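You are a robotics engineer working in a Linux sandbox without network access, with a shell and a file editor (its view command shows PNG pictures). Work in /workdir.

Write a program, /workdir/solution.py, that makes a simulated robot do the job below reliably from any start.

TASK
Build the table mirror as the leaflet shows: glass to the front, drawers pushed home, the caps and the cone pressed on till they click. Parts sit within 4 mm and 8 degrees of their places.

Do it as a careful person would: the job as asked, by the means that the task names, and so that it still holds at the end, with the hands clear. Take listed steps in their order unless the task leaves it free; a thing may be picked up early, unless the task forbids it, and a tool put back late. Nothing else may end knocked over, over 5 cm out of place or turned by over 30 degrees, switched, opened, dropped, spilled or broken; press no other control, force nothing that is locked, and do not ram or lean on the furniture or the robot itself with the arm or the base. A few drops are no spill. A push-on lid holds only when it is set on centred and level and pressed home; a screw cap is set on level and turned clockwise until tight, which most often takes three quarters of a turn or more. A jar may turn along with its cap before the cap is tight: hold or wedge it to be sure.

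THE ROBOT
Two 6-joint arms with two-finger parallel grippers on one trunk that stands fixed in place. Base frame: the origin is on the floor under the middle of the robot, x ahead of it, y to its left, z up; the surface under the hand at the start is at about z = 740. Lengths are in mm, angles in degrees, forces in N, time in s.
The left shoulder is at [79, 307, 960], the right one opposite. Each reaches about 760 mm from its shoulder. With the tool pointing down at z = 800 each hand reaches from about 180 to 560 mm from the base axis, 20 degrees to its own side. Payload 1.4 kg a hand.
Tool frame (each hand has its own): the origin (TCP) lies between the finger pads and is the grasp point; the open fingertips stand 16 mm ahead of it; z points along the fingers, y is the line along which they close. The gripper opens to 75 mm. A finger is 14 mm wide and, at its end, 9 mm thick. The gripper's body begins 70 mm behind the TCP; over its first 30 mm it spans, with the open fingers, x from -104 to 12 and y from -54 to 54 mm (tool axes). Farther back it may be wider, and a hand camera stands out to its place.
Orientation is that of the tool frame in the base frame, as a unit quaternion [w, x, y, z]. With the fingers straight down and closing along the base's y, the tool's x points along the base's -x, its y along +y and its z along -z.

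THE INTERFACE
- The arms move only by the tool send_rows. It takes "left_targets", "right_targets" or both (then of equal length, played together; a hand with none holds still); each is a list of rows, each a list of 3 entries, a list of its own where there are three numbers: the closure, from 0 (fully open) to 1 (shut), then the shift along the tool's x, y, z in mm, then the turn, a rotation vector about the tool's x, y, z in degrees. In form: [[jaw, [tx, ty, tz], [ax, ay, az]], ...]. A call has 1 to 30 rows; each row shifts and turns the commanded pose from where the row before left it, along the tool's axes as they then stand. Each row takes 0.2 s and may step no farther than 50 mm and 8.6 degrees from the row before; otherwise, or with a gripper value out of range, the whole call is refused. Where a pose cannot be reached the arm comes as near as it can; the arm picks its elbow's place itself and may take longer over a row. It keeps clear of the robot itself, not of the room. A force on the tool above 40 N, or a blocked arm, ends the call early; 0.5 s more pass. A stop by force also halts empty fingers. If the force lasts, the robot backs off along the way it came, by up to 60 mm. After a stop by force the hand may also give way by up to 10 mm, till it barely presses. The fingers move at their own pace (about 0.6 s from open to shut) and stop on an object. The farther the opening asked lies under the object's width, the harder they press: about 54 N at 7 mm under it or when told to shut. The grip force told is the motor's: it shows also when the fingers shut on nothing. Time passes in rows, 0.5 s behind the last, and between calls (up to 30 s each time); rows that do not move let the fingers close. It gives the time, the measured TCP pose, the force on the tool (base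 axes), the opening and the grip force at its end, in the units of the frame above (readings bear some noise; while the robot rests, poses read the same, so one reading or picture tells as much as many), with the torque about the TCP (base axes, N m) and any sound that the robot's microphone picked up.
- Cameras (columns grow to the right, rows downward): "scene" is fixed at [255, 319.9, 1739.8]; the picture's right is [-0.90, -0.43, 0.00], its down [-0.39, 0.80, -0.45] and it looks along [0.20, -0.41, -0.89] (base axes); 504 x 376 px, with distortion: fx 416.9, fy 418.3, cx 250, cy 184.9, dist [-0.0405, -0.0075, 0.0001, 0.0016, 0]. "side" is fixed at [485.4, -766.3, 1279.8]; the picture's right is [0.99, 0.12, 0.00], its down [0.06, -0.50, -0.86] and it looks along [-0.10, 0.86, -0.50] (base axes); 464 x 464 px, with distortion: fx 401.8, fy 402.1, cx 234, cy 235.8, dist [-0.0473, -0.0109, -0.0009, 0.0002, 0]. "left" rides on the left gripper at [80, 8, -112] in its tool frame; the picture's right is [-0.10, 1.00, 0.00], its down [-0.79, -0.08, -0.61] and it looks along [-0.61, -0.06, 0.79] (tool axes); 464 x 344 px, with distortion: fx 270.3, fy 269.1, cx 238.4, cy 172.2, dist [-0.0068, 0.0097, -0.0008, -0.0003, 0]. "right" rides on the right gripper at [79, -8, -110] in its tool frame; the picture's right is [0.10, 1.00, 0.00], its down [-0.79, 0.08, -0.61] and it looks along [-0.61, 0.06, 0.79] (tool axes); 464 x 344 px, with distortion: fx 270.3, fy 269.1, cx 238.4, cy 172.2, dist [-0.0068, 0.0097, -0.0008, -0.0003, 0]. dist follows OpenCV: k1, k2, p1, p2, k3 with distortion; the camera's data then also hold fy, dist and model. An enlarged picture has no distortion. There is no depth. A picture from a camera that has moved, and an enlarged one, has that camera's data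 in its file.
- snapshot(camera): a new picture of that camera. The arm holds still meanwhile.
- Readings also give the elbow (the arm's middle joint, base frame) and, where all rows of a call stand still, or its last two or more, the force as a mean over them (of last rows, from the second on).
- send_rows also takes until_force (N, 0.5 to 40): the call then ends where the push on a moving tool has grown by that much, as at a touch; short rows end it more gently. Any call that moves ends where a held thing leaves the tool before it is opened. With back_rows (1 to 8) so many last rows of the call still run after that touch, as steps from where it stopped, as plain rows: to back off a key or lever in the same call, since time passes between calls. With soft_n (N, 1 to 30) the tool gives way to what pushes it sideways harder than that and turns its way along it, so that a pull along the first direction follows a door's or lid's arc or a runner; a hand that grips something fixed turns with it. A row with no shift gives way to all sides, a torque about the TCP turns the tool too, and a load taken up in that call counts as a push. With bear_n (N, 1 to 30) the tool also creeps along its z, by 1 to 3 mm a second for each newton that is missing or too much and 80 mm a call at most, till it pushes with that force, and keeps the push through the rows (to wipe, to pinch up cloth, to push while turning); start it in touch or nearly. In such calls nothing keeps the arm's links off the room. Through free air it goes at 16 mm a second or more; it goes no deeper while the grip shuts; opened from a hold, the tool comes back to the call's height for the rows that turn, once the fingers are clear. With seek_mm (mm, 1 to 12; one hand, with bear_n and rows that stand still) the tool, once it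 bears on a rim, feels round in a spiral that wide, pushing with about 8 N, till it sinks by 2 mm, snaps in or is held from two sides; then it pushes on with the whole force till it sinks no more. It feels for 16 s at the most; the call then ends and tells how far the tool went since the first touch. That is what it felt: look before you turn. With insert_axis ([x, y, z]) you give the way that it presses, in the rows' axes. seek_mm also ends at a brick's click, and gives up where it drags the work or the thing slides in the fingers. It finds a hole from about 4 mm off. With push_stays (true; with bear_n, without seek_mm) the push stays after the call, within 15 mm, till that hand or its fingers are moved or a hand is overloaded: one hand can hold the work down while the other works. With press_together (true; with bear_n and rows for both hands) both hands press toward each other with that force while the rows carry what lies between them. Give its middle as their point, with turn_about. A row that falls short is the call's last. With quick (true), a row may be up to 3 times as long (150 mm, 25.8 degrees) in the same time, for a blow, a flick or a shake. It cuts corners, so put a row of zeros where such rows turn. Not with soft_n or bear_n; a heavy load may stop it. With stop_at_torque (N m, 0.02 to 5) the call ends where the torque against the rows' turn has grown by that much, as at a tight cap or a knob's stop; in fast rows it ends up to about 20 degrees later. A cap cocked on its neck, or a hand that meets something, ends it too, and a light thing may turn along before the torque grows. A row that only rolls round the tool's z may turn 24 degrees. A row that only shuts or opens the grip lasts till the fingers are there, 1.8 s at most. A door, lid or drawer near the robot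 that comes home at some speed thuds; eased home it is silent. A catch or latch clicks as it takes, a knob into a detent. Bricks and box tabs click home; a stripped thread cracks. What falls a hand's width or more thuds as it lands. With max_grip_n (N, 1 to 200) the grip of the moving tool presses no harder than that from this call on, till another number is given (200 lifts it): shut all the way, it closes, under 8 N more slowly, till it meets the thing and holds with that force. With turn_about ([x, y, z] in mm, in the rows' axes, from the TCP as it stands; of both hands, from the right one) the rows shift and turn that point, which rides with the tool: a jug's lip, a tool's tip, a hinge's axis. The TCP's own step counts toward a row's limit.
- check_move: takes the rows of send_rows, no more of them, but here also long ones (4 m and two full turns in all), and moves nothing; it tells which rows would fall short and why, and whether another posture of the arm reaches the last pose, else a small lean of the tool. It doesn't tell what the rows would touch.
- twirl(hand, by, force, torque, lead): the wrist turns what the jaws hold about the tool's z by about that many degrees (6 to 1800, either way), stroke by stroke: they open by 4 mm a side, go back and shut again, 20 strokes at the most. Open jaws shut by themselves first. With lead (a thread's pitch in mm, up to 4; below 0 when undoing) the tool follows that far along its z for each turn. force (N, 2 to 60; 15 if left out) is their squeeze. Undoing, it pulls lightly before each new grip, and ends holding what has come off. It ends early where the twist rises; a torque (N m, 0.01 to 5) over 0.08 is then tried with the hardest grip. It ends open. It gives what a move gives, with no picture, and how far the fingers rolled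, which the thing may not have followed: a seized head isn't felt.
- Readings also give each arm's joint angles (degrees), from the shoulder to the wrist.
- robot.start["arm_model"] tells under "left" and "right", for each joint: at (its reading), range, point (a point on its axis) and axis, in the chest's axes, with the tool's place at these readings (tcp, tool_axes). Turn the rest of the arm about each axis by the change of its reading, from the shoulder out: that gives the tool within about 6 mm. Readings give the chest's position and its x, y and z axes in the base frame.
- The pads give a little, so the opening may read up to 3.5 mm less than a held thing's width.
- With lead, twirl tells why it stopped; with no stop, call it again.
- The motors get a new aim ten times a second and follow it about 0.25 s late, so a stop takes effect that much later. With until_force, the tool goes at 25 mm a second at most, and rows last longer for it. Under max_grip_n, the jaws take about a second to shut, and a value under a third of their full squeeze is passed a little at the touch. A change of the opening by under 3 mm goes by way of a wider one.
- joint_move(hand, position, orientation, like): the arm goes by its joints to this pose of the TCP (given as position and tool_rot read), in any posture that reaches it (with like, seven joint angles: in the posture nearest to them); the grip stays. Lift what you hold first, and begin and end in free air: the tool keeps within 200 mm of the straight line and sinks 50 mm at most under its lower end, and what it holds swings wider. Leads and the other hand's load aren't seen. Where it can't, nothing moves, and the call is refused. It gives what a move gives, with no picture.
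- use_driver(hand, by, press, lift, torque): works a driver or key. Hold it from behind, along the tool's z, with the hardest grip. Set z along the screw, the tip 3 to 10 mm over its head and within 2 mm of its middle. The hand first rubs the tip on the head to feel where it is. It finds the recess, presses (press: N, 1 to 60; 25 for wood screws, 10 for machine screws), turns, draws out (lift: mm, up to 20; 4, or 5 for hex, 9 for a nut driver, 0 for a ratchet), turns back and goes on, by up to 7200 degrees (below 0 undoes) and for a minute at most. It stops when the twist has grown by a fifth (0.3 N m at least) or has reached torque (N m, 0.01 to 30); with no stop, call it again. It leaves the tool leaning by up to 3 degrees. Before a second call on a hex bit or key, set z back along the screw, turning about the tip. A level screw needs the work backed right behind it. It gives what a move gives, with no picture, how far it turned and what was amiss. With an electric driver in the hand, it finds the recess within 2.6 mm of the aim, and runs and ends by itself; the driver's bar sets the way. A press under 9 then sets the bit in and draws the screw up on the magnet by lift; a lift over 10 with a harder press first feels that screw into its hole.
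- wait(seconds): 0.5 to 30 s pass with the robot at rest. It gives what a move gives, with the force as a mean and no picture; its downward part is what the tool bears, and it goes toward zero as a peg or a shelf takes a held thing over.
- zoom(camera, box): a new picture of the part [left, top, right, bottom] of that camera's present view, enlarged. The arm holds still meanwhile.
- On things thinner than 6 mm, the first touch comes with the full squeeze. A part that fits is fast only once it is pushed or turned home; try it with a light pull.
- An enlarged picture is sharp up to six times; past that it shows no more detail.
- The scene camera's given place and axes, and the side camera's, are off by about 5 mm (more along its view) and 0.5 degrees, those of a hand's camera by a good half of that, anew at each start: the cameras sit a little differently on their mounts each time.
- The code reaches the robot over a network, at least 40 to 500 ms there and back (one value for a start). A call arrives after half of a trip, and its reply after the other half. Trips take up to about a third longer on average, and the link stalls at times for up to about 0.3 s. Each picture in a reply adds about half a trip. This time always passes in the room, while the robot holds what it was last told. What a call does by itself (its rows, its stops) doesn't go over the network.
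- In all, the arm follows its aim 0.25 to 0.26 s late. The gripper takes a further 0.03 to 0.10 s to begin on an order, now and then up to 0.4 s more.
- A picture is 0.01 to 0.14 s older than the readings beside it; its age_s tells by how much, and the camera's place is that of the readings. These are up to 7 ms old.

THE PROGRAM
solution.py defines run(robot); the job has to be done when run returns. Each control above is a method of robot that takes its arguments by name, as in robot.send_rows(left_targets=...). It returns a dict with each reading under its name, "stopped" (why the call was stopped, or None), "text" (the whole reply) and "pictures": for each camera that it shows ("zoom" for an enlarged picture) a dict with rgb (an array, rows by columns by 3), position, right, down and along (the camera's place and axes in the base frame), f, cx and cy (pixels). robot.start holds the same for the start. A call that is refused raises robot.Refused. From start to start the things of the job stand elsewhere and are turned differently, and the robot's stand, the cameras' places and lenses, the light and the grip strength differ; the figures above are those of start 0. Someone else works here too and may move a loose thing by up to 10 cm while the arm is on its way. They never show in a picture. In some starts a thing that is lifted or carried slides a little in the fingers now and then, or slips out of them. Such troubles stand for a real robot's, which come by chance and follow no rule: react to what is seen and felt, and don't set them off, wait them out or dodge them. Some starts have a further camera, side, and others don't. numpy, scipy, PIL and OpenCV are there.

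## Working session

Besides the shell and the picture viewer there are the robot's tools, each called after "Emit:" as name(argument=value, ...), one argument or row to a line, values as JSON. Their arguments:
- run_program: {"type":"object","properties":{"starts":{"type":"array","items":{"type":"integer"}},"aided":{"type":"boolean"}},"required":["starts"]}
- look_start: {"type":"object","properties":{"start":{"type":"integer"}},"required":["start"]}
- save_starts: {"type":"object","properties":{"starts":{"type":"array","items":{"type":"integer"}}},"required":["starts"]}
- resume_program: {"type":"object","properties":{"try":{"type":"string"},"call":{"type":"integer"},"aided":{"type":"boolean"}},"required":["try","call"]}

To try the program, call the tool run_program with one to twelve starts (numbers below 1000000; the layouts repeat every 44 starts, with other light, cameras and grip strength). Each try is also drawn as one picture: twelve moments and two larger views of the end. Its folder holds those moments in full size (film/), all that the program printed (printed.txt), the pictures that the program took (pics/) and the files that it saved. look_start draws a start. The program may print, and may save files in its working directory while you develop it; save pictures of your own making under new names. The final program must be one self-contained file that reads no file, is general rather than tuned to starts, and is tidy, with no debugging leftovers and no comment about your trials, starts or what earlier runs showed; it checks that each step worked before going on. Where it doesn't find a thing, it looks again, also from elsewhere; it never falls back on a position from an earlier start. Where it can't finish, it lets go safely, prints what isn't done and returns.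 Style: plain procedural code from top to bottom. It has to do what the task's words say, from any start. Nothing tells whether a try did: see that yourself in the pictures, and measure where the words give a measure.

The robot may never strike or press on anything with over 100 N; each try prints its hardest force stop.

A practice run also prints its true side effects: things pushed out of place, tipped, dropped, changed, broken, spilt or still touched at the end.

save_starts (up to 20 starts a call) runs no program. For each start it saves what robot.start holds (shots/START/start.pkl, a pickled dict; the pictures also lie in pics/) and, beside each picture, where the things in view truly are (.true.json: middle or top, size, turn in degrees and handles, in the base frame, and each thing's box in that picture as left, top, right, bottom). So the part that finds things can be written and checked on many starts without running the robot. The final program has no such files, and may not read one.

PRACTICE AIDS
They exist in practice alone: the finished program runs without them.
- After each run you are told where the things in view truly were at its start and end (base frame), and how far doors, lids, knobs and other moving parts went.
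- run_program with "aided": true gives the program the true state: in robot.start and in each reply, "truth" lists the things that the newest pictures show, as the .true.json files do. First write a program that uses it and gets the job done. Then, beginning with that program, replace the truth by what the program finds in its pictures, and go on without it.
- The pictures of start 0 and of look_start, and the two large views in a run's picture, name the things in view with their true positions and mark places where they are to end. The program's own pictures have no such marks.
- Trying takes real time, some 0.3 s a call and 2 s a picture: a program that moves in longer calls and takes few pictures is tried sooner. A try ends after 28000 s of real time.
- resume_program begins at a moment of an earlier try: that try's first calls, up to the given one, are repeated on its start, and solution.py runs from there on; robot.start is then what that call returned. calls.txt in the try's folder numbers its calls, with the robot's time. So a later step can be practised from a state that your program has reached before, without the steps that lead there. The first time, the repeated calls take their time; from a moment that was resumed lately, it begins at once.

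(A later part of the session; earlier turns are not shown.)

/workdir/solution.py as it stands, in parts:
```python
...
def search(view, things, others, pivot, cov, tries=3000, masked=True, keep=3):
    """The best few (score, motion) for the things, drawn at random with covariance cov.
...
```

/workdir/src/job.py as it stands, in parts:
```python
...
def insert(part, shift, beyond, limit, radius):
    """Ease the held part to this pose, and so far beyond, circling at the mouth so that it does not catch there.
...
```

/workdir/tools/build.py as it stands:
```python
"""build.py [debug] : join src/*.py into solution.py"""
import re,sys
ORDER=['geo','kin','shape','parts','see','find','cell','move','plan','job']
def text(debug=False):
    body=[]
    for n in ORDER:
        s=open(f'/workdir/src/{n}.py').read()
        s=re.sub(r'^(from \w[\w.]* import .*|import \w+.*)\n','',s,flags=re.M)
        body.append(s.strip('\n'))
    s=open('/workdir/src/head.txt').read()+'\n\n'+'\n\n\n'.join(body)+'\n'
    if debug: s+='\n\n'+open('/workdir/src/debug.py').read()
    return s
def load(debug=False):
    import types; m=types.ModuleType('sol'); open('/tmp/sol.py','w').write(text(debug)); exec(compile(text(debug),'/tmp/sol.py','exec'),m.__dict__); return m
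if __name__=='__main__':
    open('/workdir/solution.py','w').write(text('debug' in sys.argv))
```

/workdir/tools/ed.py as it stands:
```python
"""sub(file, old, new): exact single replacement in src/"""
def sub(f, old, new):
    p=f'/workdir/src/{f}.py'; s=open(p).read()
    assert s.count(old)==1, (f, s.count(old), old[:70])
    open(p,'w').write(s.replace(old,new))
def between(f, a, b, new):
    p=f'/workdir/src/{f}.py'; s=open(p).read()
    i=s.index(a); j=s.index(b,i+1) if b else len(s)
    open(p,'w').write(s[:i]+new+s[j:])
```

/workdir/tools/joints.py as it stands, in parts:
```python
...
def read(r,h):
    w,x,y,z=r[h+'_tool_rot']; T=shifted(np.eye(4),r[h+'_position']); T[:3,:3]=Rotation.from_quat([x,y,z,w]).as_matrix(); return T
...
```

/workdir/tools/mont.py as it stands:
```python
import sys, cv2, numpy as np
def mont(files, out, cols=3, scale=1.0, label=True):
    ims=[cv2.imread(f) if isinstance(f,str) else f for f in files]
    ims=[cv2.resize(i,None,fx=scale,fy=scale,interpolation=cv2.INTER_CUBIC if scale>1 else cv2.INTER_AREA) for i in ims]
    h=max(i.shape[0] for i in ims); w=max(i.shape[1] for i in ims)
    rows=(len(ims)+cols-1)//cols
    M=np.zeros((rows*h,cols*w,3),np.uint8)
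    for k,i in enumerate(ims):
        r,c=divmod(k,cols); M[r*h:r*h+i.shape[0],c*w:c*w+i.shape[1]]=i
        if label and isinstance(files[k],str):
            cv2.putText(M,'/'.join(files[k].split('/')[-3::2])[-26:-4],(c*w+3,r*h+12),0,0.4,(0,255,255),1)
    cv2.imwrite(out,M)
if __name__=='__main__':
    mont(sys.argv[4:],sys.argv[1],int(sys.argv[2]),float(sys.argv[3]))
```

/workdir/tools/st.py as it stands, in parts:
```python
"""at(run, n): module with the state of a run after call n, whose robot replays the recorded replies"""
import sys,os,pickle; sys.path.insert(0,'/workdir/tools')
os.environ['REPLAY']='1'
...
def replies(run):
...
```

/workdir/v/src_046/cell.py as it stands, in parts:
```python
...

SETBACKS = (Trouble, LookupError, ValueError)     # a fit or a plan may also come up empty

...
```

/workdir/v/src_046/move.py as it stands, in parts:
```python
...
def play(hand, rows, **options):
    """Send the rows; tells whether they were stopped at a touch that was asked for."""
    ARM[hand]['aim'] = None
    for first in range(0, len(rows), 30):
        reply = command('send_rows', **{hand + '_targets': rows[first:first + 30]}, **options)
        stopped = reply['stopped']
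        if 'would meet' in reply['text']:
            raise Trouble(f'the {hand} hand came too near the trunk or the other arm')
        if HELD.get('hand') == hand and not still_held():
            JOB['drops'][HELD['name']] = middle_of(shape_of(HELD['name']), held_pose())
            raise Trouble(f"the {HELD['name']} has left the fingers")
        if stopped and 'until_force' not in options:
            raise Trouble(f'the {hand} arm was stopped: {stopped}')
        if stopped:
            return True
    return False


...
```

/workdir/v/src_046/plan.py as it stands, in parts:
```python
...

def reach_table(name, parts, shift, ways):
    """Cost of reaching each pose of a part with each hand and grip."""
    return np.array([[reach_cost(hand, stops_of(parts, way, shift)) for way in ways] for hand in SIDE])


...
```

```bash
cd /workdir; cat src/find.py src/kin.py
```

```text
from see import *
from parts import *


# ---------------------------------------------------------------- finding the parts in a view

PLACE, DOUBT = {}, {}      # pose and covariance of each thing that is found
SEATED = {}                # the parts that are on the chest, with their poses in its frame
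UNSURE = set()             # the parts that were lost and have only been seen from afar since
PHANTOMS = []              # where a part seemed to be and was not
PARTS = ['chest', 'mirror', 'post 1', 'post 2', *DRAWERS, 'dish', 'cone', 'cap 1', 'cap 2']
FOUND = 0.33               # least score of a fit that counts
TRUNK = (SHAPES['trunk'], np.eye(4))


def thing(name):
    return shape_of(name), PLACE[name]


def riders_of(name):
    """What moves along with a thing, as (shape, pose in its frame)."""
    return [(shape_of(n), T) for n, T in SEATED.items() if name == 'chest']


def screens(but=(), grow=1.5):
    """What may hide a thing, as (shape, pose, margin)."""
    return [thing(name) + (grow,) for name in PLACE if name != 'board' and name not in but]


def lies_flat(name):
    return name in PLACE and tilt_of(PLACE[name]) > 45


def body_of(name):
    """The names that move as one with a thing."""
    return [name, *SEATED] if name == 'chest' else [name]


def unsteady():
    """The parts on the chest whose places there are not sure."""
    return [name for name in SEATED if name not in DONE or name == 'mirror']


def firm_body(name):
    return [thing(other) for other in body_of(name) if other not in unsteady()]


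def leeway(name, across, turn):
    """A covariance for a thing that may have been pushed about on what it stands on."""
    upright = kind_of(name) in ROUND and PLACE[name][2, 2] > 0.9
    tilt = turn * (0.04 if name == 'chest' else 0.15)
    return spread(across, across, 0.15 * across, tilt, tilt, 0.01 if upright else turn)


def settle_on(name, T, cov):
    PLACE[name] = T
    DOUBT[name] = cov + leeway(name, 0.6, 0.4)
    if name == 'chest':
        level, doubt = support(shape_of(name), pose(T[:3, 3], (0, 0, yaw_of(T))))
        PLACE[name] = level if doubt[0] < 1 else T
        PLACE.update({rider: PLACE[name] @ seat for rider, seat in SEATED.items()})


def set_on_chest(name, seat):
    SEATED[name], PLACE[name] = seat, PLACE['chest'] @ seat


def unseat(name):
    """Count a part that was on the chest as loose again."""
    DONE.discard(name)
    if SEATED.pop(name, None) is not None:
        DOUBT[name] = leeway(name, 2, 2) + spread(0, 0, 1.5, 2, 2, 0)


def forget(name):
    for lost in body_of(name):
        PLACE.pop(lost, None)


def covered(view, things, grow, but=None):
    """Mask of the pixels on the things' solids, but for those of one colour."""
    mask = np.zeros(view['rgb'].shape[:2], np.uint8)
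    for shape, T in things:
        for solid, colour in zip(shape['solids'], shape['colours']):
            uv, depth = project(view, apply(T, solid))
            if depth.min() > 10 and colour != but:
                cv2.fillConvexPoly(mask, cv2.convexHull(uv.round().astype(np.int32)), 1)
    return cv2.dilate(mask, np.ones((2 * grow + 1,) * 2, np.uint8)) > 0


def felt_casts(view, pts):
    """The colour casts under which the view would show felt at many of the points, the likeliest first."""
    uv = project(view, pts)[0]
    u, v = uv[in_picture(view, uv)].round().astype(int).T
    a, b, light = (channel[v, u] for channel in chroma(view['rgb']))
    offs, casts = np.c_[a, b][(light > 3.7) & (light < 5.4)] - COLOURS['felt'][:2], []
    offs = offs[(np.abs(offs) < 0.4).all(axis=1)]
    while len(offs) > 30:
        near = (np.abs(offs[::4, None] - offs) < 0.05).all(axis=2)
        casts.append(np.median(offs[near[near.sum(axis=1).argmax()]], axis=0).tolist())
        offs = offs[(np.abs(offs - casts[-1]) > 0.08).any(axis=1)]
    return casts


def cast_seen(view, others):
    """The camera's colour cast, as the felt shows it where nothing hides it."""
    pts = apply(PLACE['board'], box(np.linspace(-280, 280, 40), np.linspace(-130, 130, 20), (0,)))
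    return (felt_casts(view, pts[unhidden(view, pts, [], others)]) + [view['cast']])[0]


def find_board(view):
    """The pose of the rectangle in reach that best matches the felt in the view, or None, and the colour cast under which it does."""
    cell, n, best = 5.0, 221, (0, None, (0, 0))
    grid = box((np.arange(n) - n // 2) * cell, (np.arange(n) - n // 2) * cell, (0,))
    in_reach = (np.linalg.norm(grid, axis=1) < 280).reshape(n, n)
    frames = [pose((450, 0, FELT_Z), (0, 0, yaw)) for yaw in range(-135, -44, 3)]
    maps = [project(view, apply(T, grid))[0].reshape(n, n, 2).astype(np.float32) for T in frames]
    for cast in [(0, 0)] + felt_casts(view, box(range(300, 560, 10), range(-280, 281, 10), (FELT_Z,)))[:3]:
        tinted = dict(view, cast=cast)
        felt = colour_map(tinted, 'felt')
        fills = [cv2.blur(cv2.remap(felt, at, None, cv2.INTER_LINEAR), (int(300 / cell), int(600 / cell))) for at in maps]
        frame, spot = divmod(np.argmax(fills * in_reach), n * n)
        T = frames[frame] @ pose(grid[spot])
        fit = locate([tinted], [(SHAPES['board'], T)], [TRUNK + (15,)], spread(12, 12, 2, 0.3, 0.3, 2.5), 3000)
        merit = (fit['amount'] * (fit['share'] - 0.35) - 50 * np.abs(cast).max()) * fit['colour'] * (fit['score'] > 0.2)
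        best = max(best, (merit, fit['move'] @ T, cast), key=lambda option: option[0])
    return best[1:]


def find_ledge(view):
    """The shift at which a fixed camera's view shows the front edge of the robot's trunk."""
    ledge, cov = [[(SHAPES['ledge'], np.eye(4))]], spread(9, 0.01, 0.01, 0.01, 0.01, 0.5)
    fits = [adjust([view], ledge, [EXACT], [], np.array([160.0, 0, 860]), cov, [pose((x, 0, 0)), np.eye(4)], (1.6, 1.3, 1.1))
            for x in range(-18, 19, 6)]
    return max(fits, key=lambda fit: fit['share'][0] - (fit['moves'][0][0, 3] / 40) ** 2)['moves'][0]


def lies_over(name, point):
    return name in PLACE and (np.abs(apply(inv(PLACE[name]), point)[:2]) < shape_of(name)['half'][:2]).all()


def beyond_board(pts):
    """How far the points lie outside the board's edge."""
    return (np.abs(apply(inv(PLACE['board']), pts)[..., :2]) - (300, 150)).max(axis=-1)


def support(shape, T):
    """The pose let down on what is under it, and its doubt in height and tilt."""
    corners = apply(T, shape['corners'])
    over = beyond_board(corners)
    down = shifted(T, (0, 0, -corners[:, 2].min() + shape['feet'] * max(T[2, 2], 0)))
    for name, height in TOPS.items():
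        if shape is not shape_of(name) and lies_over(name, middle_of(shape, T)):
            return shifted(down, (0, 0, FELT_Z + height)), (2.0 if name == 'chest' else 7.0, 4.0, 4.0)
    balanced = shape is not SHAPES['chest'] and beyond_board(middle_of(shape, T)) < -12
    if over.max() < 8 or over.min() > 0 or balanced:
        return shifted(down, (0, 0, FELT_Z if over.min() < 0 else TABLE_Z)), (0.3, 0.4, 0.4)
    tilt = 0.6 * np.degrees(np.arctan(8 / np.ptp(shape['corners'][:, :2], axis=0).min() * 2))
    return shifted(down, (0, 0, FELT_Z - 2)), (2.0, tilt, tilt)


def changes(view, old):
    """How surely each pixel of a fixed camera's view differs from an earlier one."""
    H = view['K'] @ view['cam'][:3, :3].T @ old['cam'][:3, :3] @ np.linalg.inv(old['K'])
    before = cv2.warpPerspective(old['rgb'], H, view['rgb'].shape[1::-1], borderMode=cv2.BORDER_REPLICATE)
    now, before = (np.log(cv2.GaussianBlur(rgb.astype(np.float32), (0, 0), 1.5) + 25) for rgb in (view['rgb'], before))
    return np.clip(np.abs(now - before).max(axis=2) / 0.12 - 0.5, 0, 1)


def blobs(view, name, count, fall=None, within=np.inf):
    """The rays to where the most of a thing's colour lies that no known thing accounts for, near the board.

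    After a fall, they lie within reach of its place; and what is new in the view counts too, since glare changes colours.
    """
    colour, size, height = PATCHES[kind_of(name)]
    white, like = colour == 'white', colour_map(view, colour or name.split()[0])
    if fall is not None and 'changes' in view:
        strange = (1 - colour_map(view, 'felt')) * ~covered(view, [s[:2] for s in screens(['stand'])], 5)
        like = view['changes'] * (like + 0.6 * strange)
    like *= ~covered(view, [s[:2] for s in screens()], 1, None if white else 'white')
    if 'mask' in view:
        like *= ~view['mask']
    rows, cols = like.shape
    pixels = box(np.arange(cols), np.arange(rows), (0,))[:, :2]
    where = at_height(view, pixels, FELT_Z + height)
    near = (np.abs(apply(inv(PLACE['board']), where)[:, :2]) < ((330, 215) if white else (420, 330))).all(axis=1)
    if fall is not None:
        near &= np.linalg.norm(where[:, :2] - fall[:2], axis=1) < within
    scale = view['K'][0, 0] / np.median(project(view, where[near])[1]) if near.any() else 1.0
    fine, coarse = (cv2.GaussianBlur(like, (0, 0), s * size * scale) for s in (0.3, 0.8))
    like = (fine - 0.8 * coarse) * near.reshape(cols, rows).T
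    peaks = (like == cv2.dilate(like, np.ones((int(0.8 * size * scale) | 1,) * 2, np.uint8))) & (like > 0.02)
    peaks = np.flatnonzero(peaks.T)
    peaks = peaks[np.argsort(-like.T.ravel()[peaks])[:count]]
    return [(spot, view['cam'][:3, 3] - spot) for spot in where[peaks]]


def spots_on(rays, height):
    """Where the rays, each a point and a direction, pass so high over the felt or over the chest."""
    low, high = ([p + d * (FELT_Z + top + height - p[2]) / d[2] for p, d in rays] for top in (0, CHEST_TOP))
    return [spot for spot in low if not lies_over('chest', spot)] + [spot for spot in high if lies_over('chest', spot)]


def guesses(name, rays, fallen):
    """Poses, with covariances, in which a thing may stand in the stand or on the rays, or lie there after a fall."""
    shape, kind = shape_of(name), kind_of(name)
    out = [(PLACE['stand'] @ seat, spread(1.5, 1.5, 0.5, 2, 2, 2)) for seat in STAND_SEATS.get(kind, []) if 'stand' in PLACE]
    across = 0.15 * PATCHES[kind][1] + 2
    for turn in [(0, 0, 0)] * (fallen or kind not in STAND_SEATS) + FALLEN.get(kind, []) * fallen:
        step = 360 if kind in ROUND and turn[0] % 180 == 0 else 30 if kind in ROUND else 15
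        height = np.ptp(apply(pose(turn=turn), shape['corners'])[:, 2]) / 2 if fallen else PATCHES[kind][2]
        for spot in spots_on(rays, height):
            for yaw in range(0, 360, step):
                T = pose(turn=(0, 0, yaw)) @ pose(turn=turn)
                T, doubt = support(shape, shifted(T, spot - apply(T, shape['middle'])))
                doubt, lengthwise = np.maximum(doubt, np.array([3, 5, 5]) * any(turn)), np.r_[0.3 * shape['half'][2] * T[:2, 2], 0, 0, 0, 0]
                out.append((T, spread(across, across, *doubt, 0.4 * step if step < 360 else 0.01) + np.outer(lengthwise, lengthwise)))
    return out


def seek(views, name, rays, fallen):
    """Search the views for a thing, and settle on the pose that the most of its edges speak for."""
    forget(name)
    shape, others = shape_of(name), screens()
    body = [(shape, np.eye(4))] + riders_of(name)
    taken = [middle_of(*thing(other)) for other in PLACE if other not in ('board', 'stand')]
    twin = [middle_of(*thing(other)) for other in PLACE if shape_of(other) is shape]
    ranked, tried, best = [], [], 0
    for T, cov in guesses(name, rays, fallen):
        if all(np.linalg.norm(middle_of(shape, T) - p) > 12 for p in taken + PHANTOMS):
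            for score, M in search(views[-1], moved(T, body), others, middle_of(shape, T), cov, 300, keep=0):
                ranked.append((score + 0.03 * T[2, 2] + 0.15 * (kind_of(name) in ROUND and tilt_of(T) > 179), M @ T, cov))
    for _, T, cov in sorted(ranked, key=lambda r: -r[0]):
        if len(tried) < (14 if fallen else 5) and not any(np.less(gap_between(T, other), (8, 25)).all() for other in tried):
            tried.append(T)
            fit = locate(views, moved(T, body), others, cov, 600)
            whole = sum(outline(view, moved(T, body), border=-500)[2].sum() for view in views)
            merit = fit['amount'] * (fit['score'] * (1 + 0.05 * T[2, 2]) - 0.3)
            at = fit['move'] @ T
            phantom = any(np.linalg.norm(middle_of(shape, at) - p) < 8 + shape['radius'] / 3 for p in PHANTOMS + twin)
            afloat = tilt_of(at) > 20 and abs((at - support(shape, at)[0])[2, 3]) > 14
            if fit['score'] * min(1, 1.4 * fit['amount'] / whole) > FOUND and merit > best and not phantom and not afloat:
                best = merit
                settle_on(name, at, fit['cov'])


def joined(tiles, pts, mm_per_px):
    """One view of the space round the points, upright to the board, from pictures of one fixed camera."""
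    eye, middle = tiles[0]['cam'][:3, 3], (pts.min(axis=0) + pts.max(axis=0)) / 2
    along = unit(middle - eye)
    down = unit(np.cross(along, PLACE['board'][:3, 0]))
    cam = shifted(np.eye(4), eye)
    cam[:3, :3] = np.c_[np.cross(down, along), down, along]
    f = np.linalg.norm(middle - eye) / mm_per_px
    c = apply(inv(cam), pts)
    uv = f * c[:, :2] / c[:, 2:]
    K = np.array([[f, 0, -uv[:, 0].min()], [0, f, -uv[:, 1].min()], [0, 0, 1]])
    size = tuple(int(n) for n in np.ptp(uv, axis=0))
    total = weight = 0
    for tile in tiles:
        H = K @ cam[:3, :3].T @ tile['cam'][:3, :3] @ np.linalg.inv(tile['K'])
        inset = [np.minimum(np.arange(n), np.arange(n)[::-1]) for n in tile['size'][::-1]]
        w = (np.minimum.outer(*inset).clip(0, 25) * (tile['K'][0, 0] / f) ** 6).astype(np.float32)
        w = cv2.warpPerspective(w, H, size)[..., None] + 1e-12
        total = total + w * cv2.warpPerspective(tile['rgb'], H, size, flags=cv2.INTER_CUBIC, borderMode=cv2.BORDER_REPLICATE)
        weight = weight + w
    return view_of((total / weight).astype(np.uint8), K, cam)
from geo import *


# ---------------------------------------------------------------- arm kinematics

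SIDE, OTHER = {'left': 1.0, 'right': -1.0}, {'left': 'right', 'right': 'left'}
BASE_X, BASE_Y, BASE_Z, SHOULDER_OUT = 60.0, 300.0, 960.0, 20.0
UPPER_ARM, FOREARM, WRIST_LINK = 264.0, (245.0, 60.0), 74.0
WRIST_IN_TOOL = np.array([-44.0, 0.0, -166.3])
JOINT_LOW = np.array([-148.0, -88.0, 23.0, -88.0, 2.0, -118.0])
JOINT_HIGH = np.array([173.0, 118.0, 175.0, 88.0, 178.0, 118.0])
TOOL_AT_REST = np.diag([-1.0, 1.0, -1.0])
PARKED = np.array([-35.0, -25.0, 120.0, 85.0, 90.0, 0.0])


def links(hand, q):
    """Frames of the six links, each at its joint, and then the tool's."""
    s = SIDE[hand]
    T1 = pose((BASE_X, s * BASE_Y, BASE_Z), (0, 0, -s * q[0]))
    T2 = T1 @ pose((SHOULDER_OUT, 0, 0), (0, q[1], 0))
    T3 = T2 @ pose((0, 0, UPPER_ARM), (0, q[2] - 90, 0))
    T4 = T3 @ pose((FOREARM[0], 0, FOREARM[1]), (0, q[3] - 90, 0))
    T5 = T4 @ pose((0, 0, -WRIST_LINK), (s * (q[4] - 90), 0, 0))
    T6 = T5 @ pose(turn=(0, 0, s * q[5]))
    return [T1, T2, T3, T4, T5, T6, T6 @ pose(turn=(0, 180, 0)) @ pose(-WRIST_IN_TOOL)]


def forward(hand, q):
    return links(hand, q)[-1]


def inverse(hand, T):
    """Joint angles for a tool pose, or for an array of them; out of reach, the elbow's is past its limit."""
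    s = SIDE[hand]
    x, y, z = np.moveaxis(T[..., :3, :3] @ WRIST_IN_TOOL + T[..., :3, 3] - (BASE_X, s * BASE_Y, BASE_Z), -1, 0)
    az = np.arctan2(y, x)
    M = T[..., :3, :3] @ TOOL_AT_REST
    ahead = np.cos(az) * M[..., 0, 2] + np.sin(az) * M[..., 1, 2]
    aside = np.cos(az)[..., None] * M[..., 1, :] - np.sin(az)[..., None] * M[..., 0, :]
    pitch = np.arctan2(ahead, M[..., 2, 2])
    lean = -np.arcsin(np.clip(aside[..., 2], -1, 1))
    spin = np.arctan2(aside[..., 0], aside[..., 1])
    r = np.hypot(x, y) + WRIST_LINK * np.sin(pitch) - SHOULDER_OUT
    h = z + WRIST_LINK * np.cos(pitch)
    fore = np.hypot(*FOREARM)
    c = (r * r + h * h - UPPER_ARM ** 2 - fore ** 2) / (2 * UPPER_ARM * fore)
    bend = np.arccos(np.clip(c, -1, 1)) - 2 * np.maximum(c - 1, 0)
    q2 = np.arctan2(r, h) - np.arctan2(fore * np.sin(bend), UPPER_ARM + fore * np.cos(bend))
    q3 = bend + np.arctan2(FOREARM[1], FOREARM[0])
    q4 = wrap(pitch - q2 - q3 + np.pi, 2 * np.pi)
    return np.degrees(np.stack([-s * az, q2, q3, q4, np.pi / 2 + s * lean, s * spin], axis=-1))


def margin_of(q):
    """Degrees from the nearest joint limit."""
    return np.minimum(q - JOINT_LOW, JOINT_HIGH - q).min(axis=-1)
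```

```bash
cd /workdir; python3 - <<'E'
import sys; sys.path.insert(0,'tools')
from ed import *
sub('cell',"SETBACKS = (Trouble, LookupError, ValueError) ","SETBACKS = (Trouble, LookupError, ValueError, cv2.error) ")
E
python3 tools/build.py debug; cp -r src v/src_047
```

```text
(no output)
```

Emit:
run_program(
  starts=[222,223,224,225,226,227,228,229],
)

```text
start 222: the program ran to its end; ended at 769 s after 442 calls; force stops 0; side effects: none; picture: runs/047_start222/film.png
truly, at the start (base frame, mm): cream drawer chest middle [433.0, 43.0, 785.0], turned 171.0 degrees; green mini drawer middle [422.0, 274.0, 765.0], turned -93.0 degrees; pink mini drawer middle [569.0, 265.0, 765.0], turned -93.0 degrees; purple mini drawer middle [417.0, 184.0, 765.0], turned -93.0 degrees; gold mirror post middle [480.0, -150.0, 805.0], turned -93.0 degrees; gold mirror post middle [476.0, -230.0, 805.0], turned -93.0 degrees; round pink mirror middle [568.0, -196.0, 812.0], turned -93.0 degrees; blue earring dish middle [701.0, 305.0, 748.0], turned -9.0 degrees; white post cap middle [363.0, -130.0, 759.0], turned 160.0 degrees; white post cap middle [378.0, -180.0, 759.0], turned -93.0 degrees; yellow ring cone middle [375.0, -240.0, 773.0], turned -93.0 degrees; green felt board middle [480.0, 15.0, 744.0], turned -93.0 degrees; folded lilac t-shirt middle [519.0, -484.0, 769.0], turned -89.0 degrees; folded lilac t-shirt middle [536.0, -479.0, 749.0], turned -91.0 degrees; wooden parts stand middle [523.0, -193.0, 781.0], turned -93.0 degrees
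truly, at the end (base frame, mm): cream drawer chest middle [467.0, 12.0, 785.0], turned -93.0 degrees; green mini drawer middle [465.0, 77.0, 777.0], turned -93.0 degrees; pink mini drawer middle [460.0, 12.0, 777.0], turned -94.0 degrees; purple mini drawer middle [457.0, -51.0, 777.0], turned -94.0 degrees; gold mirror post middle [489.0, -63.0, 853.0], turned -93.0 degrees; gold mirror post middle [498.0, 85.0, 853.0], turned -93.0 degrees; round pink mirror middle [493.0, 12.0, 885.0], turned -93.0 degrees; blue earring dish middle [451.0, 53.0, 808.0], turned -41.0 degrees; white post cap middle [489.0, -63.0, 910.0], turned 172.0 degrees; white post cap middle [498.0, 85.0, 910.0], turned -82.0 degrees; yellow ring cone middle [443.0, -37.0, 825.0], turned -172.0 degrees; folded lilac t-shirt middle [519.0, -484.0, 769.0], turned -89.0 degrees
The mirror is built.

start 223: the program ran to its end; ended at 867 s after 510 calls; force stops 0; side effects: none; picture: runs/047_start223/film.png
truly, at the start (base frame, mm): cream drawer chest middle [519.0, 85.0, 782.0], turned -93.0 degrees; green mini drawer middle [317.0, 245.0, 765.0], turned -92.0 degrees; pink mini drawer middle [464.0, 239.0, 765.0], turned -92.0 degrees; purple mini drawer middle [313.0, 155.0, 765.0], turned -92.0 degrees; gold mirror post middle [381.0, -178.0, 805.0], turned -92.0 degrees; gold mirror post middle [378.0, -258.0, 805.0], turned -92.0 degrees; round pink mirror middle [469.0, -222.0, 812.0], turned -92.0 degrees; blue earring dish middle [285.0, -75.0, 756.0], turned 135.0 degrees; white post cap middle [294.0, -143.0, 759.0], turned -66.0 degrees; white post cap middle [280.0, -209.0, 759.0], turned -92.0 degrees; yellow ring cone middle [274.0, -258.0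, 773.0], turned -103.0 degrees; wooden parts stand middle [425.0, -220.0, 781.0], turned -92.0 degrees; green felt board middle [378.0, -13.0, 744.0], turned -92.0 degrees
truly, at the end (base frame, mm): cream drawer chest middle [466.0, -11.0, 785.0], turned -93.0 degrees; green mini drawer middle [462.0, 54.0, 777.0], turned -92.0 degrees; pink mini drawer middle [460.0, -12.0, 777.0], turned -93.0 degrees; purple mini drawer middle [456.0, -74.0, 777.0], turned -92.0 degrees; gold mirror post middle [496.0, 62.0, 853.0], turned -93.0 degrees; gold mirror post middle [489.0, -86.0, 853.0], turned -93.0 degrees; round pink mirror middle [492.0, -12.0, 885.0], turned -93.0 degrees; blue earring dish middle [449.0, 29.0, 808.0], turned 87.0 degrees; white post cap middle [489.0, -86.0, 910.0], turned -53.0 degrees; white post cap middle [496.0, 62.0, 910.0], turned -81.0 degrees; yellow ring cone middle [442.0, -60.0, 825.0], turned 179.0 degrees; folded lilac t-shirt middle [419.0, -534.0, 769.0], turned -89.0 degrees; white washing basket middle [475.0, 440.0, 785.0], turned -180.0 degrees; wooden parts stand middle [425.0, -220.0, 781.0], turned -92.0 degrees; folded lilac t-shirt middle [436.0, -529.0, 749.0], turned -91.0 degrees; lilac t-shirt middle [497.0, 448.0, 788.0]
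The mirror is built.

start 224: the program ran to its end; ended at 821 s after 488 calls; force stops 0; side effects: none; picture: runs/047_start224/film.png
truly, at the start (base frame, mm): cream drawer chest middle [440.0, 40.0, 785.0], turned -146.0 degrees; green mini drawer middle [351.0, 298.0, 765.0], turned -90.0 degrees; pink mini drawer middle [498.0, 299.0, 765.0], turned -90.0 degrees; purple mini drawer middle [352.0, 208.0, 765.0], turned -90.0 degrees; gold mirror post middle [436.0, -122.0, 805.0], turned -90.0 degrees; gold mirror post middle [437.0, -202.0, 805.0], turned -90.0 degrees; round pink mirror middle [527.0, -161.0, 812.0], turned -90.0 degrees; blue earring dish middle [584.0, 226.0, 753.0], turned -10.0 degrees; white post cap middle [336.0, -98.0, 759.0], turned -90.0 degrees; white post cap middle [336.0, -139.0, 759.0], turned -172.0 degrees; yellow ring cone middle [355.0, -217.0, 773.0], turned -93.0 degrees; folded lilac t-shirt middle [469.0, -484.0, 769.0], turned -89.0 degrees; folded lilac t-shirt middle [486.0, -479.0, 749.0], turned -91.0 degrees; white washing basket middle [525.0, 490.0, 785.0], turned -180.0 degrees; lilac t-shirt middle [547.0, 498.0, 788.0]
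truly, at the end (base frame, mm): cream drawer chest middle [440.0, 40.0, 785.0], turned -146.0 degrees; green mini drawer middle [489.0, 81.0, 777.0], turned -144.0 degrees; pink mini drawer middle [437.0, 45.0, 777.0], turned -146.0 degrees; purple mini drawer middle [384.0, 10.0, 777.0], turned -145.0 degrees; gold mirror post middle [394.0, -24.0, 853.0], turned -146.0 degrees; gold mirror post middle [516.0, 60.0, 853.0], turned -146.0 degrees; round pink mirror middle [457.0, 19.0, 885.0], turned -146.0 degrees; blue earring dish middle [463.0, 78.0, 808.0], turned -78.0 degrees; white post cap middle [394.0, -24.0, 910.0], turned -176.0 degrees; white post cap middle [516.0, 60.0, 910.0], turned -93.0 degrees; yellow ring cone middle [387.0, 30.0, 825.0], turned -89.0 degrees; folded lilac t-shirt middle [469.0, -484.0, 769.0], turned -89.0 degrees; folded lilac t-shirt middle [486.0, -479.0, 749.0], turned -91.0 degrees
Trouble: the cap 2 is not seen where it was
The mirror is built.

start 225: the program ran to its end; ended at 804 s after 509 calls; force stops 0; side effects: none; picture: runs/047_start225/film.png
truly, at the start (base frame, mm): cream drawer chest middle [430.0, 36.0, 785.0], turned -91.0 degrees; green mini drawer middle [318.0, 284.0, 765.0], turned -91.0 degrees; pink mini drawer middle [465.0, 281.0, 765.0], turned -91.0 degrees; purple mini drawer middle [316.0, 194.0, 765.0], turned -91.0 degrees; gold mirror post middle [392.0, -138.0, 805.0], turned -91.0 degrees; gold mirror post middle [390.0, -218.0, 805.0], turned -91.0 degrees; round pink mirror middle [481.0, -180.0, 812.0], turned -91.0 degrees; blue earring dish middle [311.0, 86.0, 756.0], turned 53.0 degrees; white post cap middle [292.0, -111.0, 759.0], turned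 -91.0 degrees; white post cap middle [291.0, -171.0, 759.0], turned -91.0 degrees; yellow ring cone middle [273.0, -230.0, 773.0], turned 17.0 degrees; wooden parts stand middle [436.0, -179.0, 781.0], turned -91.0 degrees; green felt board middle [385.0, 27.0, 744.0], turned -91.0 degrees; folded lilac t-shirt middle [419.0, -484.0, 769.0], turned -89.0 degrees; folded lilac t-shirt middle [436.0, -479.0, 749.0], turned -91.0 degrees; table mirror leaflet middle [665.0, -53.0, 873.0], turned -92.0 degrees
truly, at the end (base frame, mm): cream drawer chest middle [470.0, 44.0, 785.0], turned -91.0 degrees; green mini drawer middle [465.0, 108.0, 777.0], turned -91.0 degrees; pink mini drawer middle [463.0, 44.0, 777.0], turned -93.0 degrees; purple mini drawer middle [462.0, -20.0, 777.0], turned -92.0 degrees; gold mirror post middle [498.0, 117.0, 853.0], turned -91.0 degrees; gold mirror post middle [495.0, -31.0, 853.0], turned -91.0 degrees; round pink mirror middle [496.0, 44.0, 885.0], turned -92.0 degrees; blue earring dish middle [452.0, 84.0, 808.0], turned -53.0 degrees; white post cap middle [495.0, -31.0, 910.0], turned -33.0 degrees; white post cap middle [498.0, 117.0, 910.0], turned -33.0 degrees; yellow ring cone middle [447.0, -6.0, 825.0], turned -45.0 degrees; folded lilac t-shirt middle [419.0, -484.0, 769.0], turned -89.0 degrees; folded lilac t-shirt middle [436.0, -479.0, 749.0], turned -91.0 degrees; white washing basket middle [475.0, 490.0, 785.0], turned 180.0 degrees; wooden parts stand middle [436.0, -179.0, 781.0], turned -91.0 degrees; lilac t-shirt middle [498.0, 498.0, 788.0]
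The mirror is built.

start 226: the program ran to its end; ended at 898 s after 515 calls; force stops 0; side effects: none; picture: runs/047_start226/film.png
truly, at the start (base frame, mm): cream drawer chest middle [453.0, 69.0, 785.0], turned -31.0 degrees; green mini drawer middle [381.0, 298.0, 765.0], turned -94.0 degrees; pink mini drawer middle [549.0, 290.0, 765.0], turned -9.0 degrees; purple mini drawer middle [374.0, 209.0, 765.0], turned -94.0 degrees; gold mirror post middle [433.0, -126.0, 805.0], turned -94.0 degrees; gold mirror post middle [428.0, -206.0, 805.0], turned -94.0 degrees; round pink mirror middle [520.0, -172.0, 812.0], turned -94.0 degrees; blue earring dish middle [278.0, 15.0, 755.0], turned 154.0 degrees; white post cap middle [335.0, -94.0, 759.0], turned -94.0 degrees; white post cap middle [331.0, -154.0, 759.0], turned -94.0 degrees; yellow ring cone middle [327.0, -214.0, 773.0], turned -94.0 degrees; folded lilac t-shirt middle [469.0, -484.0, 769.0], turned -89.0 degrees; white washing basket middle [525.0, 490.0, 785.0], turned 180.0 degrees; lilac t-shirt middle [548.0, 498.0, 788.0]; folded lilac t-shirt middle [486.0, -479.0, 749.0], turned -91.0 degrees
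truly, at the end (base frame, mm): cream drawer chest middle [484.0, 27.0, 785.0], turned -94.0 degrees; green mini drawer middle [482.0, 92.0, 777.0], turned -94.0 degrees; pink mini drawer middle [478.0, 28.0, 777.0], turned -93.0 degrees; purple mini drawer middle [473.0, -36.0, 777.0], turned -95.0 degrees; gold mirror post middle [516.0, 99.0, 853.0], turned -94.0 degrees; gold mirror post middle [505.0, -48.0, 853.0], turned -94.0 degrees; round pink mirror middle [510.0, 27.0, 885.0], turned -94.0 degrees; blue earring dish middle [469.0, 68.0, 808.0], turned -149.0 degrees; white post cap middle [505.0, -48.0, 910.0], turned -69.0 degrees; white post cap middle [516.0, 100.0, 910.0], turned -54.0 degrees; yellow ring cone middle [459.0, -21.0, 825.0], turned -158.0 degrees; folded lilac t-shirt middle [469.0, -484.0, 769.0], turned -89.0 degrees; folded lilac t-shirt middle [486.0, -479.0, 749.0], turned -91.0 degrees
Trouble: the left hand came too near the trunk or the other arm
The mirror is built.

start 227: the program ran to its end; ended at 757 s after 478 calls; force stops 0; side effects: none; picture: runs/047_start227/film.png
truly, at the start (base frame, mm): cream drawer chest middle [546.0, 47.0, 785.0], turned -98.0 degrees; green mini drawer middle [343.0, 296.0, 765.0], turned -90.0 degrees; pink mini drawer middle [490.0, 297.0, 765.0], turned -90.0 degrees; purple mini drawer middle [343.0, 206.0, 765.0], turned -90.0 degrees; gold mirror post middle [428.0, -123.0, 805.0], turned -90.0 degrees; gold mirror post middle [429.0, -203.0, 805.0], turned -90.0 degrees; round pink mirror middle [518.0, -163.0, 812.0], turned -90.0 degrees; blue earring dish middle [442.0, 199.0, 756.0], turned -138.0 degrees; white post cap middle [328.0, -99.0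, 759.0], turned -90.0 degrees; white post cap middle [322.0, -168.0, 759.0], turned 88.0 degrees; yellow ring cone middle [329.0, -219.0, 773.0], turned -90.0 degrees; green felt board middle [417.0, 42.0, 744.0], turned -90.0 degrees; wooden parts stand middle [473.0, -163.0, 781.0], turned -90.0 degrees; folded lilac t-shirt middle [469.0, -484.0, 769.0], turned -89.0 degrees
truly, at the end (base frame, mm): cream drawer chest middle [479.0, 51.0, 785.0], turned -90.0 degrees; green mini drawer middle [471.0, 115.0, 777.0], turned -91.0 degrees; pink mini drawer middle [472.0, 51.0, 777.0], turned -89.0 degrees; purple mini drawer middle [472.0, -14.0, 777.0], turned -90.0 degrees; gold mirror post middle [504.0, 125.0, 853.0], turned -90.0 degrees; gold mirror post middle [505.0, -23.0, 854.0], turned -90.0 degrees; round pink mirror middle [504.0, 52.0, 885.0], turned -90.0 degrees; blue earring dish middle [459.0, 90.0, 808.0], turned 148.0 degrees; white post cap middle [505.0, -22.0, 910.0], turned -59.0 degrees; white post cap middle [504.0, 125.0, 910.0], turned 133.0 degrees; yellow ring cone middle [457.0, 1.0, 825.0], turned -179.0 degrees; folded lilac t-shirt middle [469.0, -484.0, 769.0], turned -89.0 degrees; folded lilac t-shirt middle [486.0, -479.0, 749.0], turned -91.0 degrees
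The mirror is built.

start 228: the program ran to its end; ended at 835 s after 487 calls; force stops 0; side effects: none; picture: runs/047_start228/film.png
truly, at the start (base frame, mm): cream drawer chest middle [418.0, -79.0, 785.0], turned -12.0 degrees; green mini drawer middle [349.0, 185.0, 765.0], turned -89.0 degrees; pink mini drawer middle [511.0, 179.0, 765.0], turned -133.0 degrees; purple mini drawer middle [350.0, 95.0, 765.0], turned -89.0 degrees; gold mirror post middle [438.0, -233.0, 805.0], turned -89.0 degrees; gold mirror post middle [439.0, -313.0, 805.0], turned -89.0 degrees; round pink mirror middle [528.0, -272.0, 812.0], turned -89.0 degrees; blue earring dish middle [619.0, 18.0, 748.0], turned 1.0 degrees; white post cap middle [348.0, -221.0, 759.0], turned 90.0 degrees; white post cap middle [338.0, -270.0, 759.0], turned -89.0 degrees; yellow ring cone middle [353.0, -349.0, 773.0], turned 28.0 degrees; wooden parts stand middle [483.0, -273.0, 781.0], turned -89.0 degrees; white washing basket middle [525.0, 390.0, 785.0], turned -180.0 degrees; lilac t-shirt middle [547.0, 398.0, 788.0]; green felt board middle [425.0, -69.0, 744.0], turned -89.0 degrees; folded lilac t-shirt middle [469.0, -584.0, 769.0], turned -89.0 degrees
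truly, at the end (base frame, mm): cream drawer chest middle [460.0, -71.0, 785.0], turned -89.0 degrees; green mini drawer middle [452.0, -6.0, 777.0], turned -89.0 degrees; pink mini drawer middle [453.0, -71.0, 777.0], turned -90.0 degrees; purple mini drawer middle [454.0, -135.0, 777.0], turned -88.0 degrees; gold mirror post middle [487.0, -144.0, 853.0], turned -89.0 degrees; gold mirror post middle [485.0, 3.0, 853.0], turned -89.0 degrees; round pink mirror middle [486.0, -71.0, 885.0], turned -89.0 degrees; blue earring dish middle [440.0, -32.0, 808.0], turned 1.0 degrees; white post cap middle [487.0, -144.0, 910.0], turned 121.0 degrees; white post cap middle [485.0, 3.0, 910.0], turned -57.0 degrees; yellow ring cone middle [439.0, -121.0, 825.0], turned -61.0 degrees; wooden parts stand middle [483.0, -273.0, 781.0], turned -89.0 degrees; white washing basket middle [525.0, 390.0, 785.0], turned -180.0 degrees; folded lilac t-shirt middle [469.0, -584.0, 769.0], turned -89.0 degrees
The mirror is built.

start 229: the program ran to its end; ended at 997 s after 503 calls; force stops 0; side effects: none; picture: runs/047_start229/film.png
truly, at the start (base frame, mm): cream drawer chest middle [351.0, -9.0, 785.0], turned 177.0 degrees; green mini drawer middle [344.0, 250.0, 765.0], turned -91.0 degrees; pink mini drawer middle [494.0, 224.0, 765.0], turned 88.0 degrees; purple mini drawer middle [343.0, 160.0, 765.0], turned -91.0 degrees; gold mirror post middle [422.0, -171.0, 805.0], turned -91.0 degrees; gold mirror post middle [421.0, -251.0, 805.0], turned -91.0 degrees; round pink mirror middle [511.0, -212.0, 812.0], turned -91.0 degrees; blue earring dish middle [528.0, 140.0, 756.0], turned -14.0 degrees; white post cap middle [336.0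, -152.0, 759.0], turned -158.0 degrees; white post cap middle [321.0, -205.0, 759.0], turned -91.0 degrees; yellow ring cone middle [321.0, -265.0, 773.0], turned -91.0 degrees; wooden parts stand middle [466.0, -211.0, 781.0], turned -91.0 degrees; green felt board middle [413.0, -6.0, 744.0], turned -91.0 degrees; folded lilac t-shirt middle [469.0, -534.0, 769.0], turned -89.0 degrees; folded lilac t-shirt middle [486.0, -529.0, 749.0], turned -91.0 degrees
truly, at the end (base frame, mm): cream drawer chest middle [476.0, -14.0, 785.0], turned -90.0 degrees; green mini drawer middle [470.0, 50.0, 777.0], turned -91.0 degrees; pink mini drawer middle [469.0, -14.0, 777.0], turned -89.0 degrees; purple mini drawer middle [469.0, -77.0, 777.0], turned -91.0 degrees; gold mirror post middle [503.0, 60.0, 853.0], turned -90.0 degrees; gold mirror post middle [502.0, -88.0, 853.0], turned -90.0 degrees; round pink mirror middle [502.0, -12.0, 885.0], turned -90.0 degrees; blue earring dish middle [457.0, 26.0, 808.0], turned -44.0 degrees; white post cap middle [502.0, -88.0, 910.0], turned -114.0 degrees; white post cap middle [503.0, 60.0, 910.0], turned -107.0 degrees; yellow ring cone middle [454.0, -64.0, 825.0], turned -166.0 degrees; folded lilac t-shirt middle [469.0, -534.0, 769.0], turned -89.0 degrees; wooden parts stand middle [466.0, -211.0, 781.0], turned -91.0 degrees; folded lilac t-shirt middle [486.0, -529.0, 749.0], turned -91.0 degrees; white washing basket middle [525.0, 440.0, 785.0], turned 180.0 degrees
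The mirror is built.
```

```bash
cd /workdir; n=$(grep -n "too near" runs/047_start226/debug.txt | cut -d: -f1); sed -n "$((n-12)),$((n+14))p" runs/047_start226/debug.txt | cut -c1-330; python3 - <<'E'
import sys; sys.path.insert(0,'/workdir/tools')
from st import *
R=replies('047_start226')
for n,(c,k,r) in enumerate(R):
    if 'would meet' in r.get('text',''): print(n,c,[l for l in r['text'].split('\n') if 'would meet' in l], r['left_force'],r['stopped'])
E
```

```text
[32] NEXT_STEP t=65
[32] SET_CHEST t=65
[32] TAKE dish left pitch 12 w 44.2 cost 1.7 t=72
[33]   r 13 d[-165.5 -243.6   85.9]  p[ 153.7 -365.1  998.5] F[-0.1 -0.7 -1.8] gap 75.1 
[34]   l 30 d[-231.7 -171.8    9.8]  p[ 280.1   15.4 1000.3] F[ 0.9 -1.2  1.2] gap 64.0 
[35]   l 9 d[   1.1   -1.9 -180.9]  p[280.1  14.6 820.7] F[-0.7  0.5  0.8] gap 64.0 
[37] LOOK l dish found fix [-0.5  0.6 -3.9] m 469/532 0.43(0.54,0.70,80)
[37]    dish moved MUCH [ -1.   -1.7   0.1  -5.5 -22.4  -0.2] inchest [-117.8 -138.2   -1.8] r[  3.7 -19.9  31.7]
[38]   l 5 d[-23.1   1.8  -6.3]  p[258.4  15.3 818.5] F[ 0.6 -1.9 -0.7] gap 64.0 
[40] LOOK l dish found fix [ 0.4  1.3 -0.8] m 588/677 0.66(0.87,0.66,82)
[40]    dish moved [ 0.2 -0.2  0.3 -0.1 -0.1  0. ] inchest [-117.4 -138.2   -1.5] r[  3.7 -20.   31.7]
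[41]   l 6 d[  7.9  -9.6 -36.4] {'until_force': 18} p[258.3  15.3 818.5] F[ 0.3 -0.9  0.1] gap 64.0 
[41] TROUBLE the left hand came too near the trunk or the other arm
[41] RECOVER t=89
[42]   r 0 d0 {'seconds': 1.0} p[ 153.9 -365.3  998.6] F[ 0.2 -0.4  0.3] gap 75.1 
[43]   l 1 d[0. 0. 0.]  p[258.3  15.4 818.5] F[-0.1 -1.   0.2] gap 64.0 
[44]   l 2 d[-2.6 -0.2  1.9]  p[258.2  15.4 818.5] F[ 1.2 -1.2 -0.3] gap 64.0 
[45]   l 10 d[-0.   1.8 89.9]  p[257.4  17.1 906.6] F[-1.   0.9 -1.5] gap 64.0 
[45] SURVEY t=93
[46]   l 29 d[-274.3   33.1  134.4]  p[149.3 364.6 997.9] F[-0.5 -1.3 -0.4] gap 64.0 
[51] STOCK missing [] chest est [452.7  69.7 785. ] y-31.5 t0.0
[51] NEXT_STEP t=101
[51] SET_CHEST t=101
[51] TAKE dish left pitch -12 w 44.2 cost 3.8 t=107
[52]   l 29 d[-169.2 -290.9 -240.7]  p[260.1  -1.8 820.7] F[-0.8  0.1 -0.5] gap 64.0 
[54] LOOK l dish found fix [-0.6 -1.2  0.4] m 633/742 0.77(0.88,0.82,78)
[54]    dish moved [ 0.4 -0.1  0.8 -0.1 -0.3  0. ] inchest [-117.9 -136.6   -0.6] r[  3.6 -20.3  31.8]
41 send_rows ["left hand out of reach, approached as far as the arm can: row 2 (row 2: the arm would meet the robot's body; short by 8.0 mm and 0.0 degrees)"] [0.3, -0.9, 0.1] None
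```

```bash
cd /workdir; python3 tools/build.py; wc solution.py; python3 -m pyflakes solution.py 2>&1 | head; python3 - <<'E'
import ast,re,collections
src=open('/workdir/solution.py').read(); t=ast.parse(src)
used=collections.Counter(n.id for n in ast.walk(t) if isinstance(n,ast.Name) and isinstance(n.ctx,ast.Load))
for n in t.body:
    if isinstance(n,ast.FunctionDef):
        if not used[n.name]: print('unused function',n.name)
        loads={x.id for x in ast.walk(n) if isinstance(x,ast.Name) and isinstance(x.ctx,ast.Load)}
        for a in n.args.args:
            if a.arg not in loads: print('unused arg',n.name,a.arg)
        for x in ast.walk(n):
            if isinstance(x,ast.Name) and isinstance(x.ctx,ast.Store) and x.id not in loads and x.id!='_': print('unused local',n.name,x.id)
    elif isinstance(n,ast.Assign):
        for x in ast.walk(n):
            if isinstance(x,ast.Name) and isinstance(x.ctx,ast.Store) and not used[x.id]: print('unused const',x.id)
names=collections.Counter(n.name for n in t.body if isinstance(n,ast.FunctionDef)); print([k for k,v in names.items() if v>1], len(names))
print('long lines',sum(len(l)>140 for l in src.split('\n')), max(len(l) for l in src.split('\n')))
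print([l.strip() for l in src.split('\n') if re.search(r'open\(|import |truth|print\(|pickle|os\.|sys\.',l)])
print([l.strip()[:150] for l in src.split('\n') if re.search(r'(#|""").*\b(trial|start \d|run \d|earlier run|debug|tuned|practice)',l)])
E
grep -n "#" solution.py | grep -v "# -----" | cut -c1-190
```

```text
  2707  17665 131552 solution.py
python3.13: No module named pyflakes
unused arg reach_table name
unused function run
[] 232
long lines 6 149
['from itertools import product', 'import cv2', 'import numpy as np', 'from scipy.linalg import block_diag', 'from scipy.spatial import ConvexHull', 'from scipy.spatial.transform import Rotation', "print('Trouble:', trouble)", "print('The mirror is built.')", "print('Trouble:', trouble)", "print('Not done:', ', '.join(name for name in PARTS[1:] if name not in DONE) or 'the last check')"]
[]
281:# Each part's origin is the middle of its foot (a drawer's: of its front's foot; the mirror's: its centre),
282:# with x to the right and y to the back as seen from its front.
399:TOPS = {'chest': CHEST_TOP, 'stand': 3.5}     # what a part may fall on
400:# colour, width and height of the patch that gives a thing away
403:# the turns from upright in which a part may lie after a fall
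615:# log(red / green), log(blue / green) and their spreads
643:    if name == 'blue':     # it pales where it shines
774:PLACE, DOUBT = {}, {}      # pose and covariance of each thing that is found
775:SEATED = {}                # the parts that are on the chest, with their poses in its frame
776:UNSURE = set()             # the parts that were lost and have only been seen from afar since
777:PHANTOMS = []              # where a part seemed to be and was not
779:FOUND = 0.33               # least score of a fit that counts
1039:JOB = {}       # the robot, its last readings, its cameras
1040:ARM = {}       # for each hand: its calibration, its camera's mount, the opening asked
1041:HELD = {}      # the part in a hand: hand, name, pose in the tool's frame now and as taken, way of holding it
1042:DONE = set()   # the parts that are known to sit as they should
1044:DRIFT = 0.2    # degrees by which a joint's error wanders with the posture
1051:SETBACKS = (Trouble, LookupError, ValueError, cv2.error)     # a fit or a plan may also come up empty
1404:# the table, the board, and the space beside the board in which other things may stand (in the board's frame)
1412:BARE = (-325, 195)     # how far to the left of the board's middle, and behind it, the table is sure to be bare
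1669:DRAWER_OUT = 42.0     # how far a drawer still stands out when the fingers let go of it
1670:CLEAR = 7.0           # how far before its seat's mouth a part is lined up
1711:# how far up its axis a part that lies anyhow may be taken, and the directions across it, each as long as it is wide
1898:LANE = box(np.linspace(-110, 110, 20), np.linspace(-175, 55, 20), (0,))     # what the work needs round the chest
2004:RIGHTS_ITSELF = {'drawer': 42, 'dish': 45, 'cone': 24, 'cap': 30}     # the tilt from which a part falls back on its foot
2149:# the corners with which a part enters its seat
2351:SURE = 0.45     # the score from which one view of a part is enough
2352:# how a part may lie off its seat (spreads along and about the chest's axes)
2355:# how far off its seat it may be seen
2375:    if name in DRAWERS and off[1] > 0:     # it cannot have passed its stop
2443:        JOB['tight'].append(best)     # unless the chest gets there
2490:        if attempt and name != 'mirror' and gap_between(HELD['taken'], HELD['T'])[1] > 12:     # wrenched round in the fingers
```

```bash
cd /workdir; grep -n "reach_table" src/*.py tools/*.py | cut -c1-60; sed -i 's/reach_table(name, /reach_table(/g' src/plan.py; grep -c "reach_table(name" src/*.py tools/*.py | grep -v ":0"; awk 'length>140{print FILENAME": "FNR": "$0}' src/{geo,kin,shape,parts,see,find,cell,move,plan,job}.py
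```

```text
src/plan.py:164:def reach_table(name, parts, shift, ways):
src/plan.py:185:        taking = reach_table(name, starts, l
src/plan.py:187:    leaving = reach_table(name, goals, shift
src/plan.py:255:        taking = (reach_table(name, starts, 
src/plan.py:260:        leaving = reach_table(name, goals, c
src/plan.py:294:        costs = reach_table(name, goal[None]
src/plan.py:371:    onward = (reach_table(name, goals, shift
src/plan.py:372:    onward = (reach_table(name, poses, lift_
src/plan.py: 58:     return np.array([inv(part) @ motion(np.r_[0, 0, 0, angle * UP], middle_of(*thing(name))) @ part for angle in angles]), (angles / 16) ** 2
src/plan.py: 73:             ways.append(dict(grip(at, 0, pitch, width, abs(pitch - 8) / 30 + 8 * abs(y[2]) + 3 * bool(k), kind_of(name) == 'post' and not k),
src/plan.py: 122:     lowest = np.array([(-104, -54, -68, 1), (-104, 54, -68, 1), ARM[hand]['mount'] @ (0, -13, 0, 1), ARM[hand]['mount'] @ (0, -13, -26, 1)]).T
src/plan.py: 327:         poses = np.array([PLACE['stand'] @ STAND_SEATS[kind][0] @ turn for turn in (np.eye(4), ABOUT) if 'stand' in PLACE]).reshape(-1, 4, 4)
src/job.py: 307: GOOD_ENOUGH = {'drawer': (4, 2, 4), 'cone': (4, 4, 5), 'dish': (3.5, 3.5, 3), 'post': (4, 4, 4), 'mirror': (2.5, 5, 5), 'cap': (4.5, 4.5, 6)}
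src/job.py: 560:     What is begun comes first, then what has fallen, then what is easy; but the farther socket comes before the nearer, whose post would bar the way.
```

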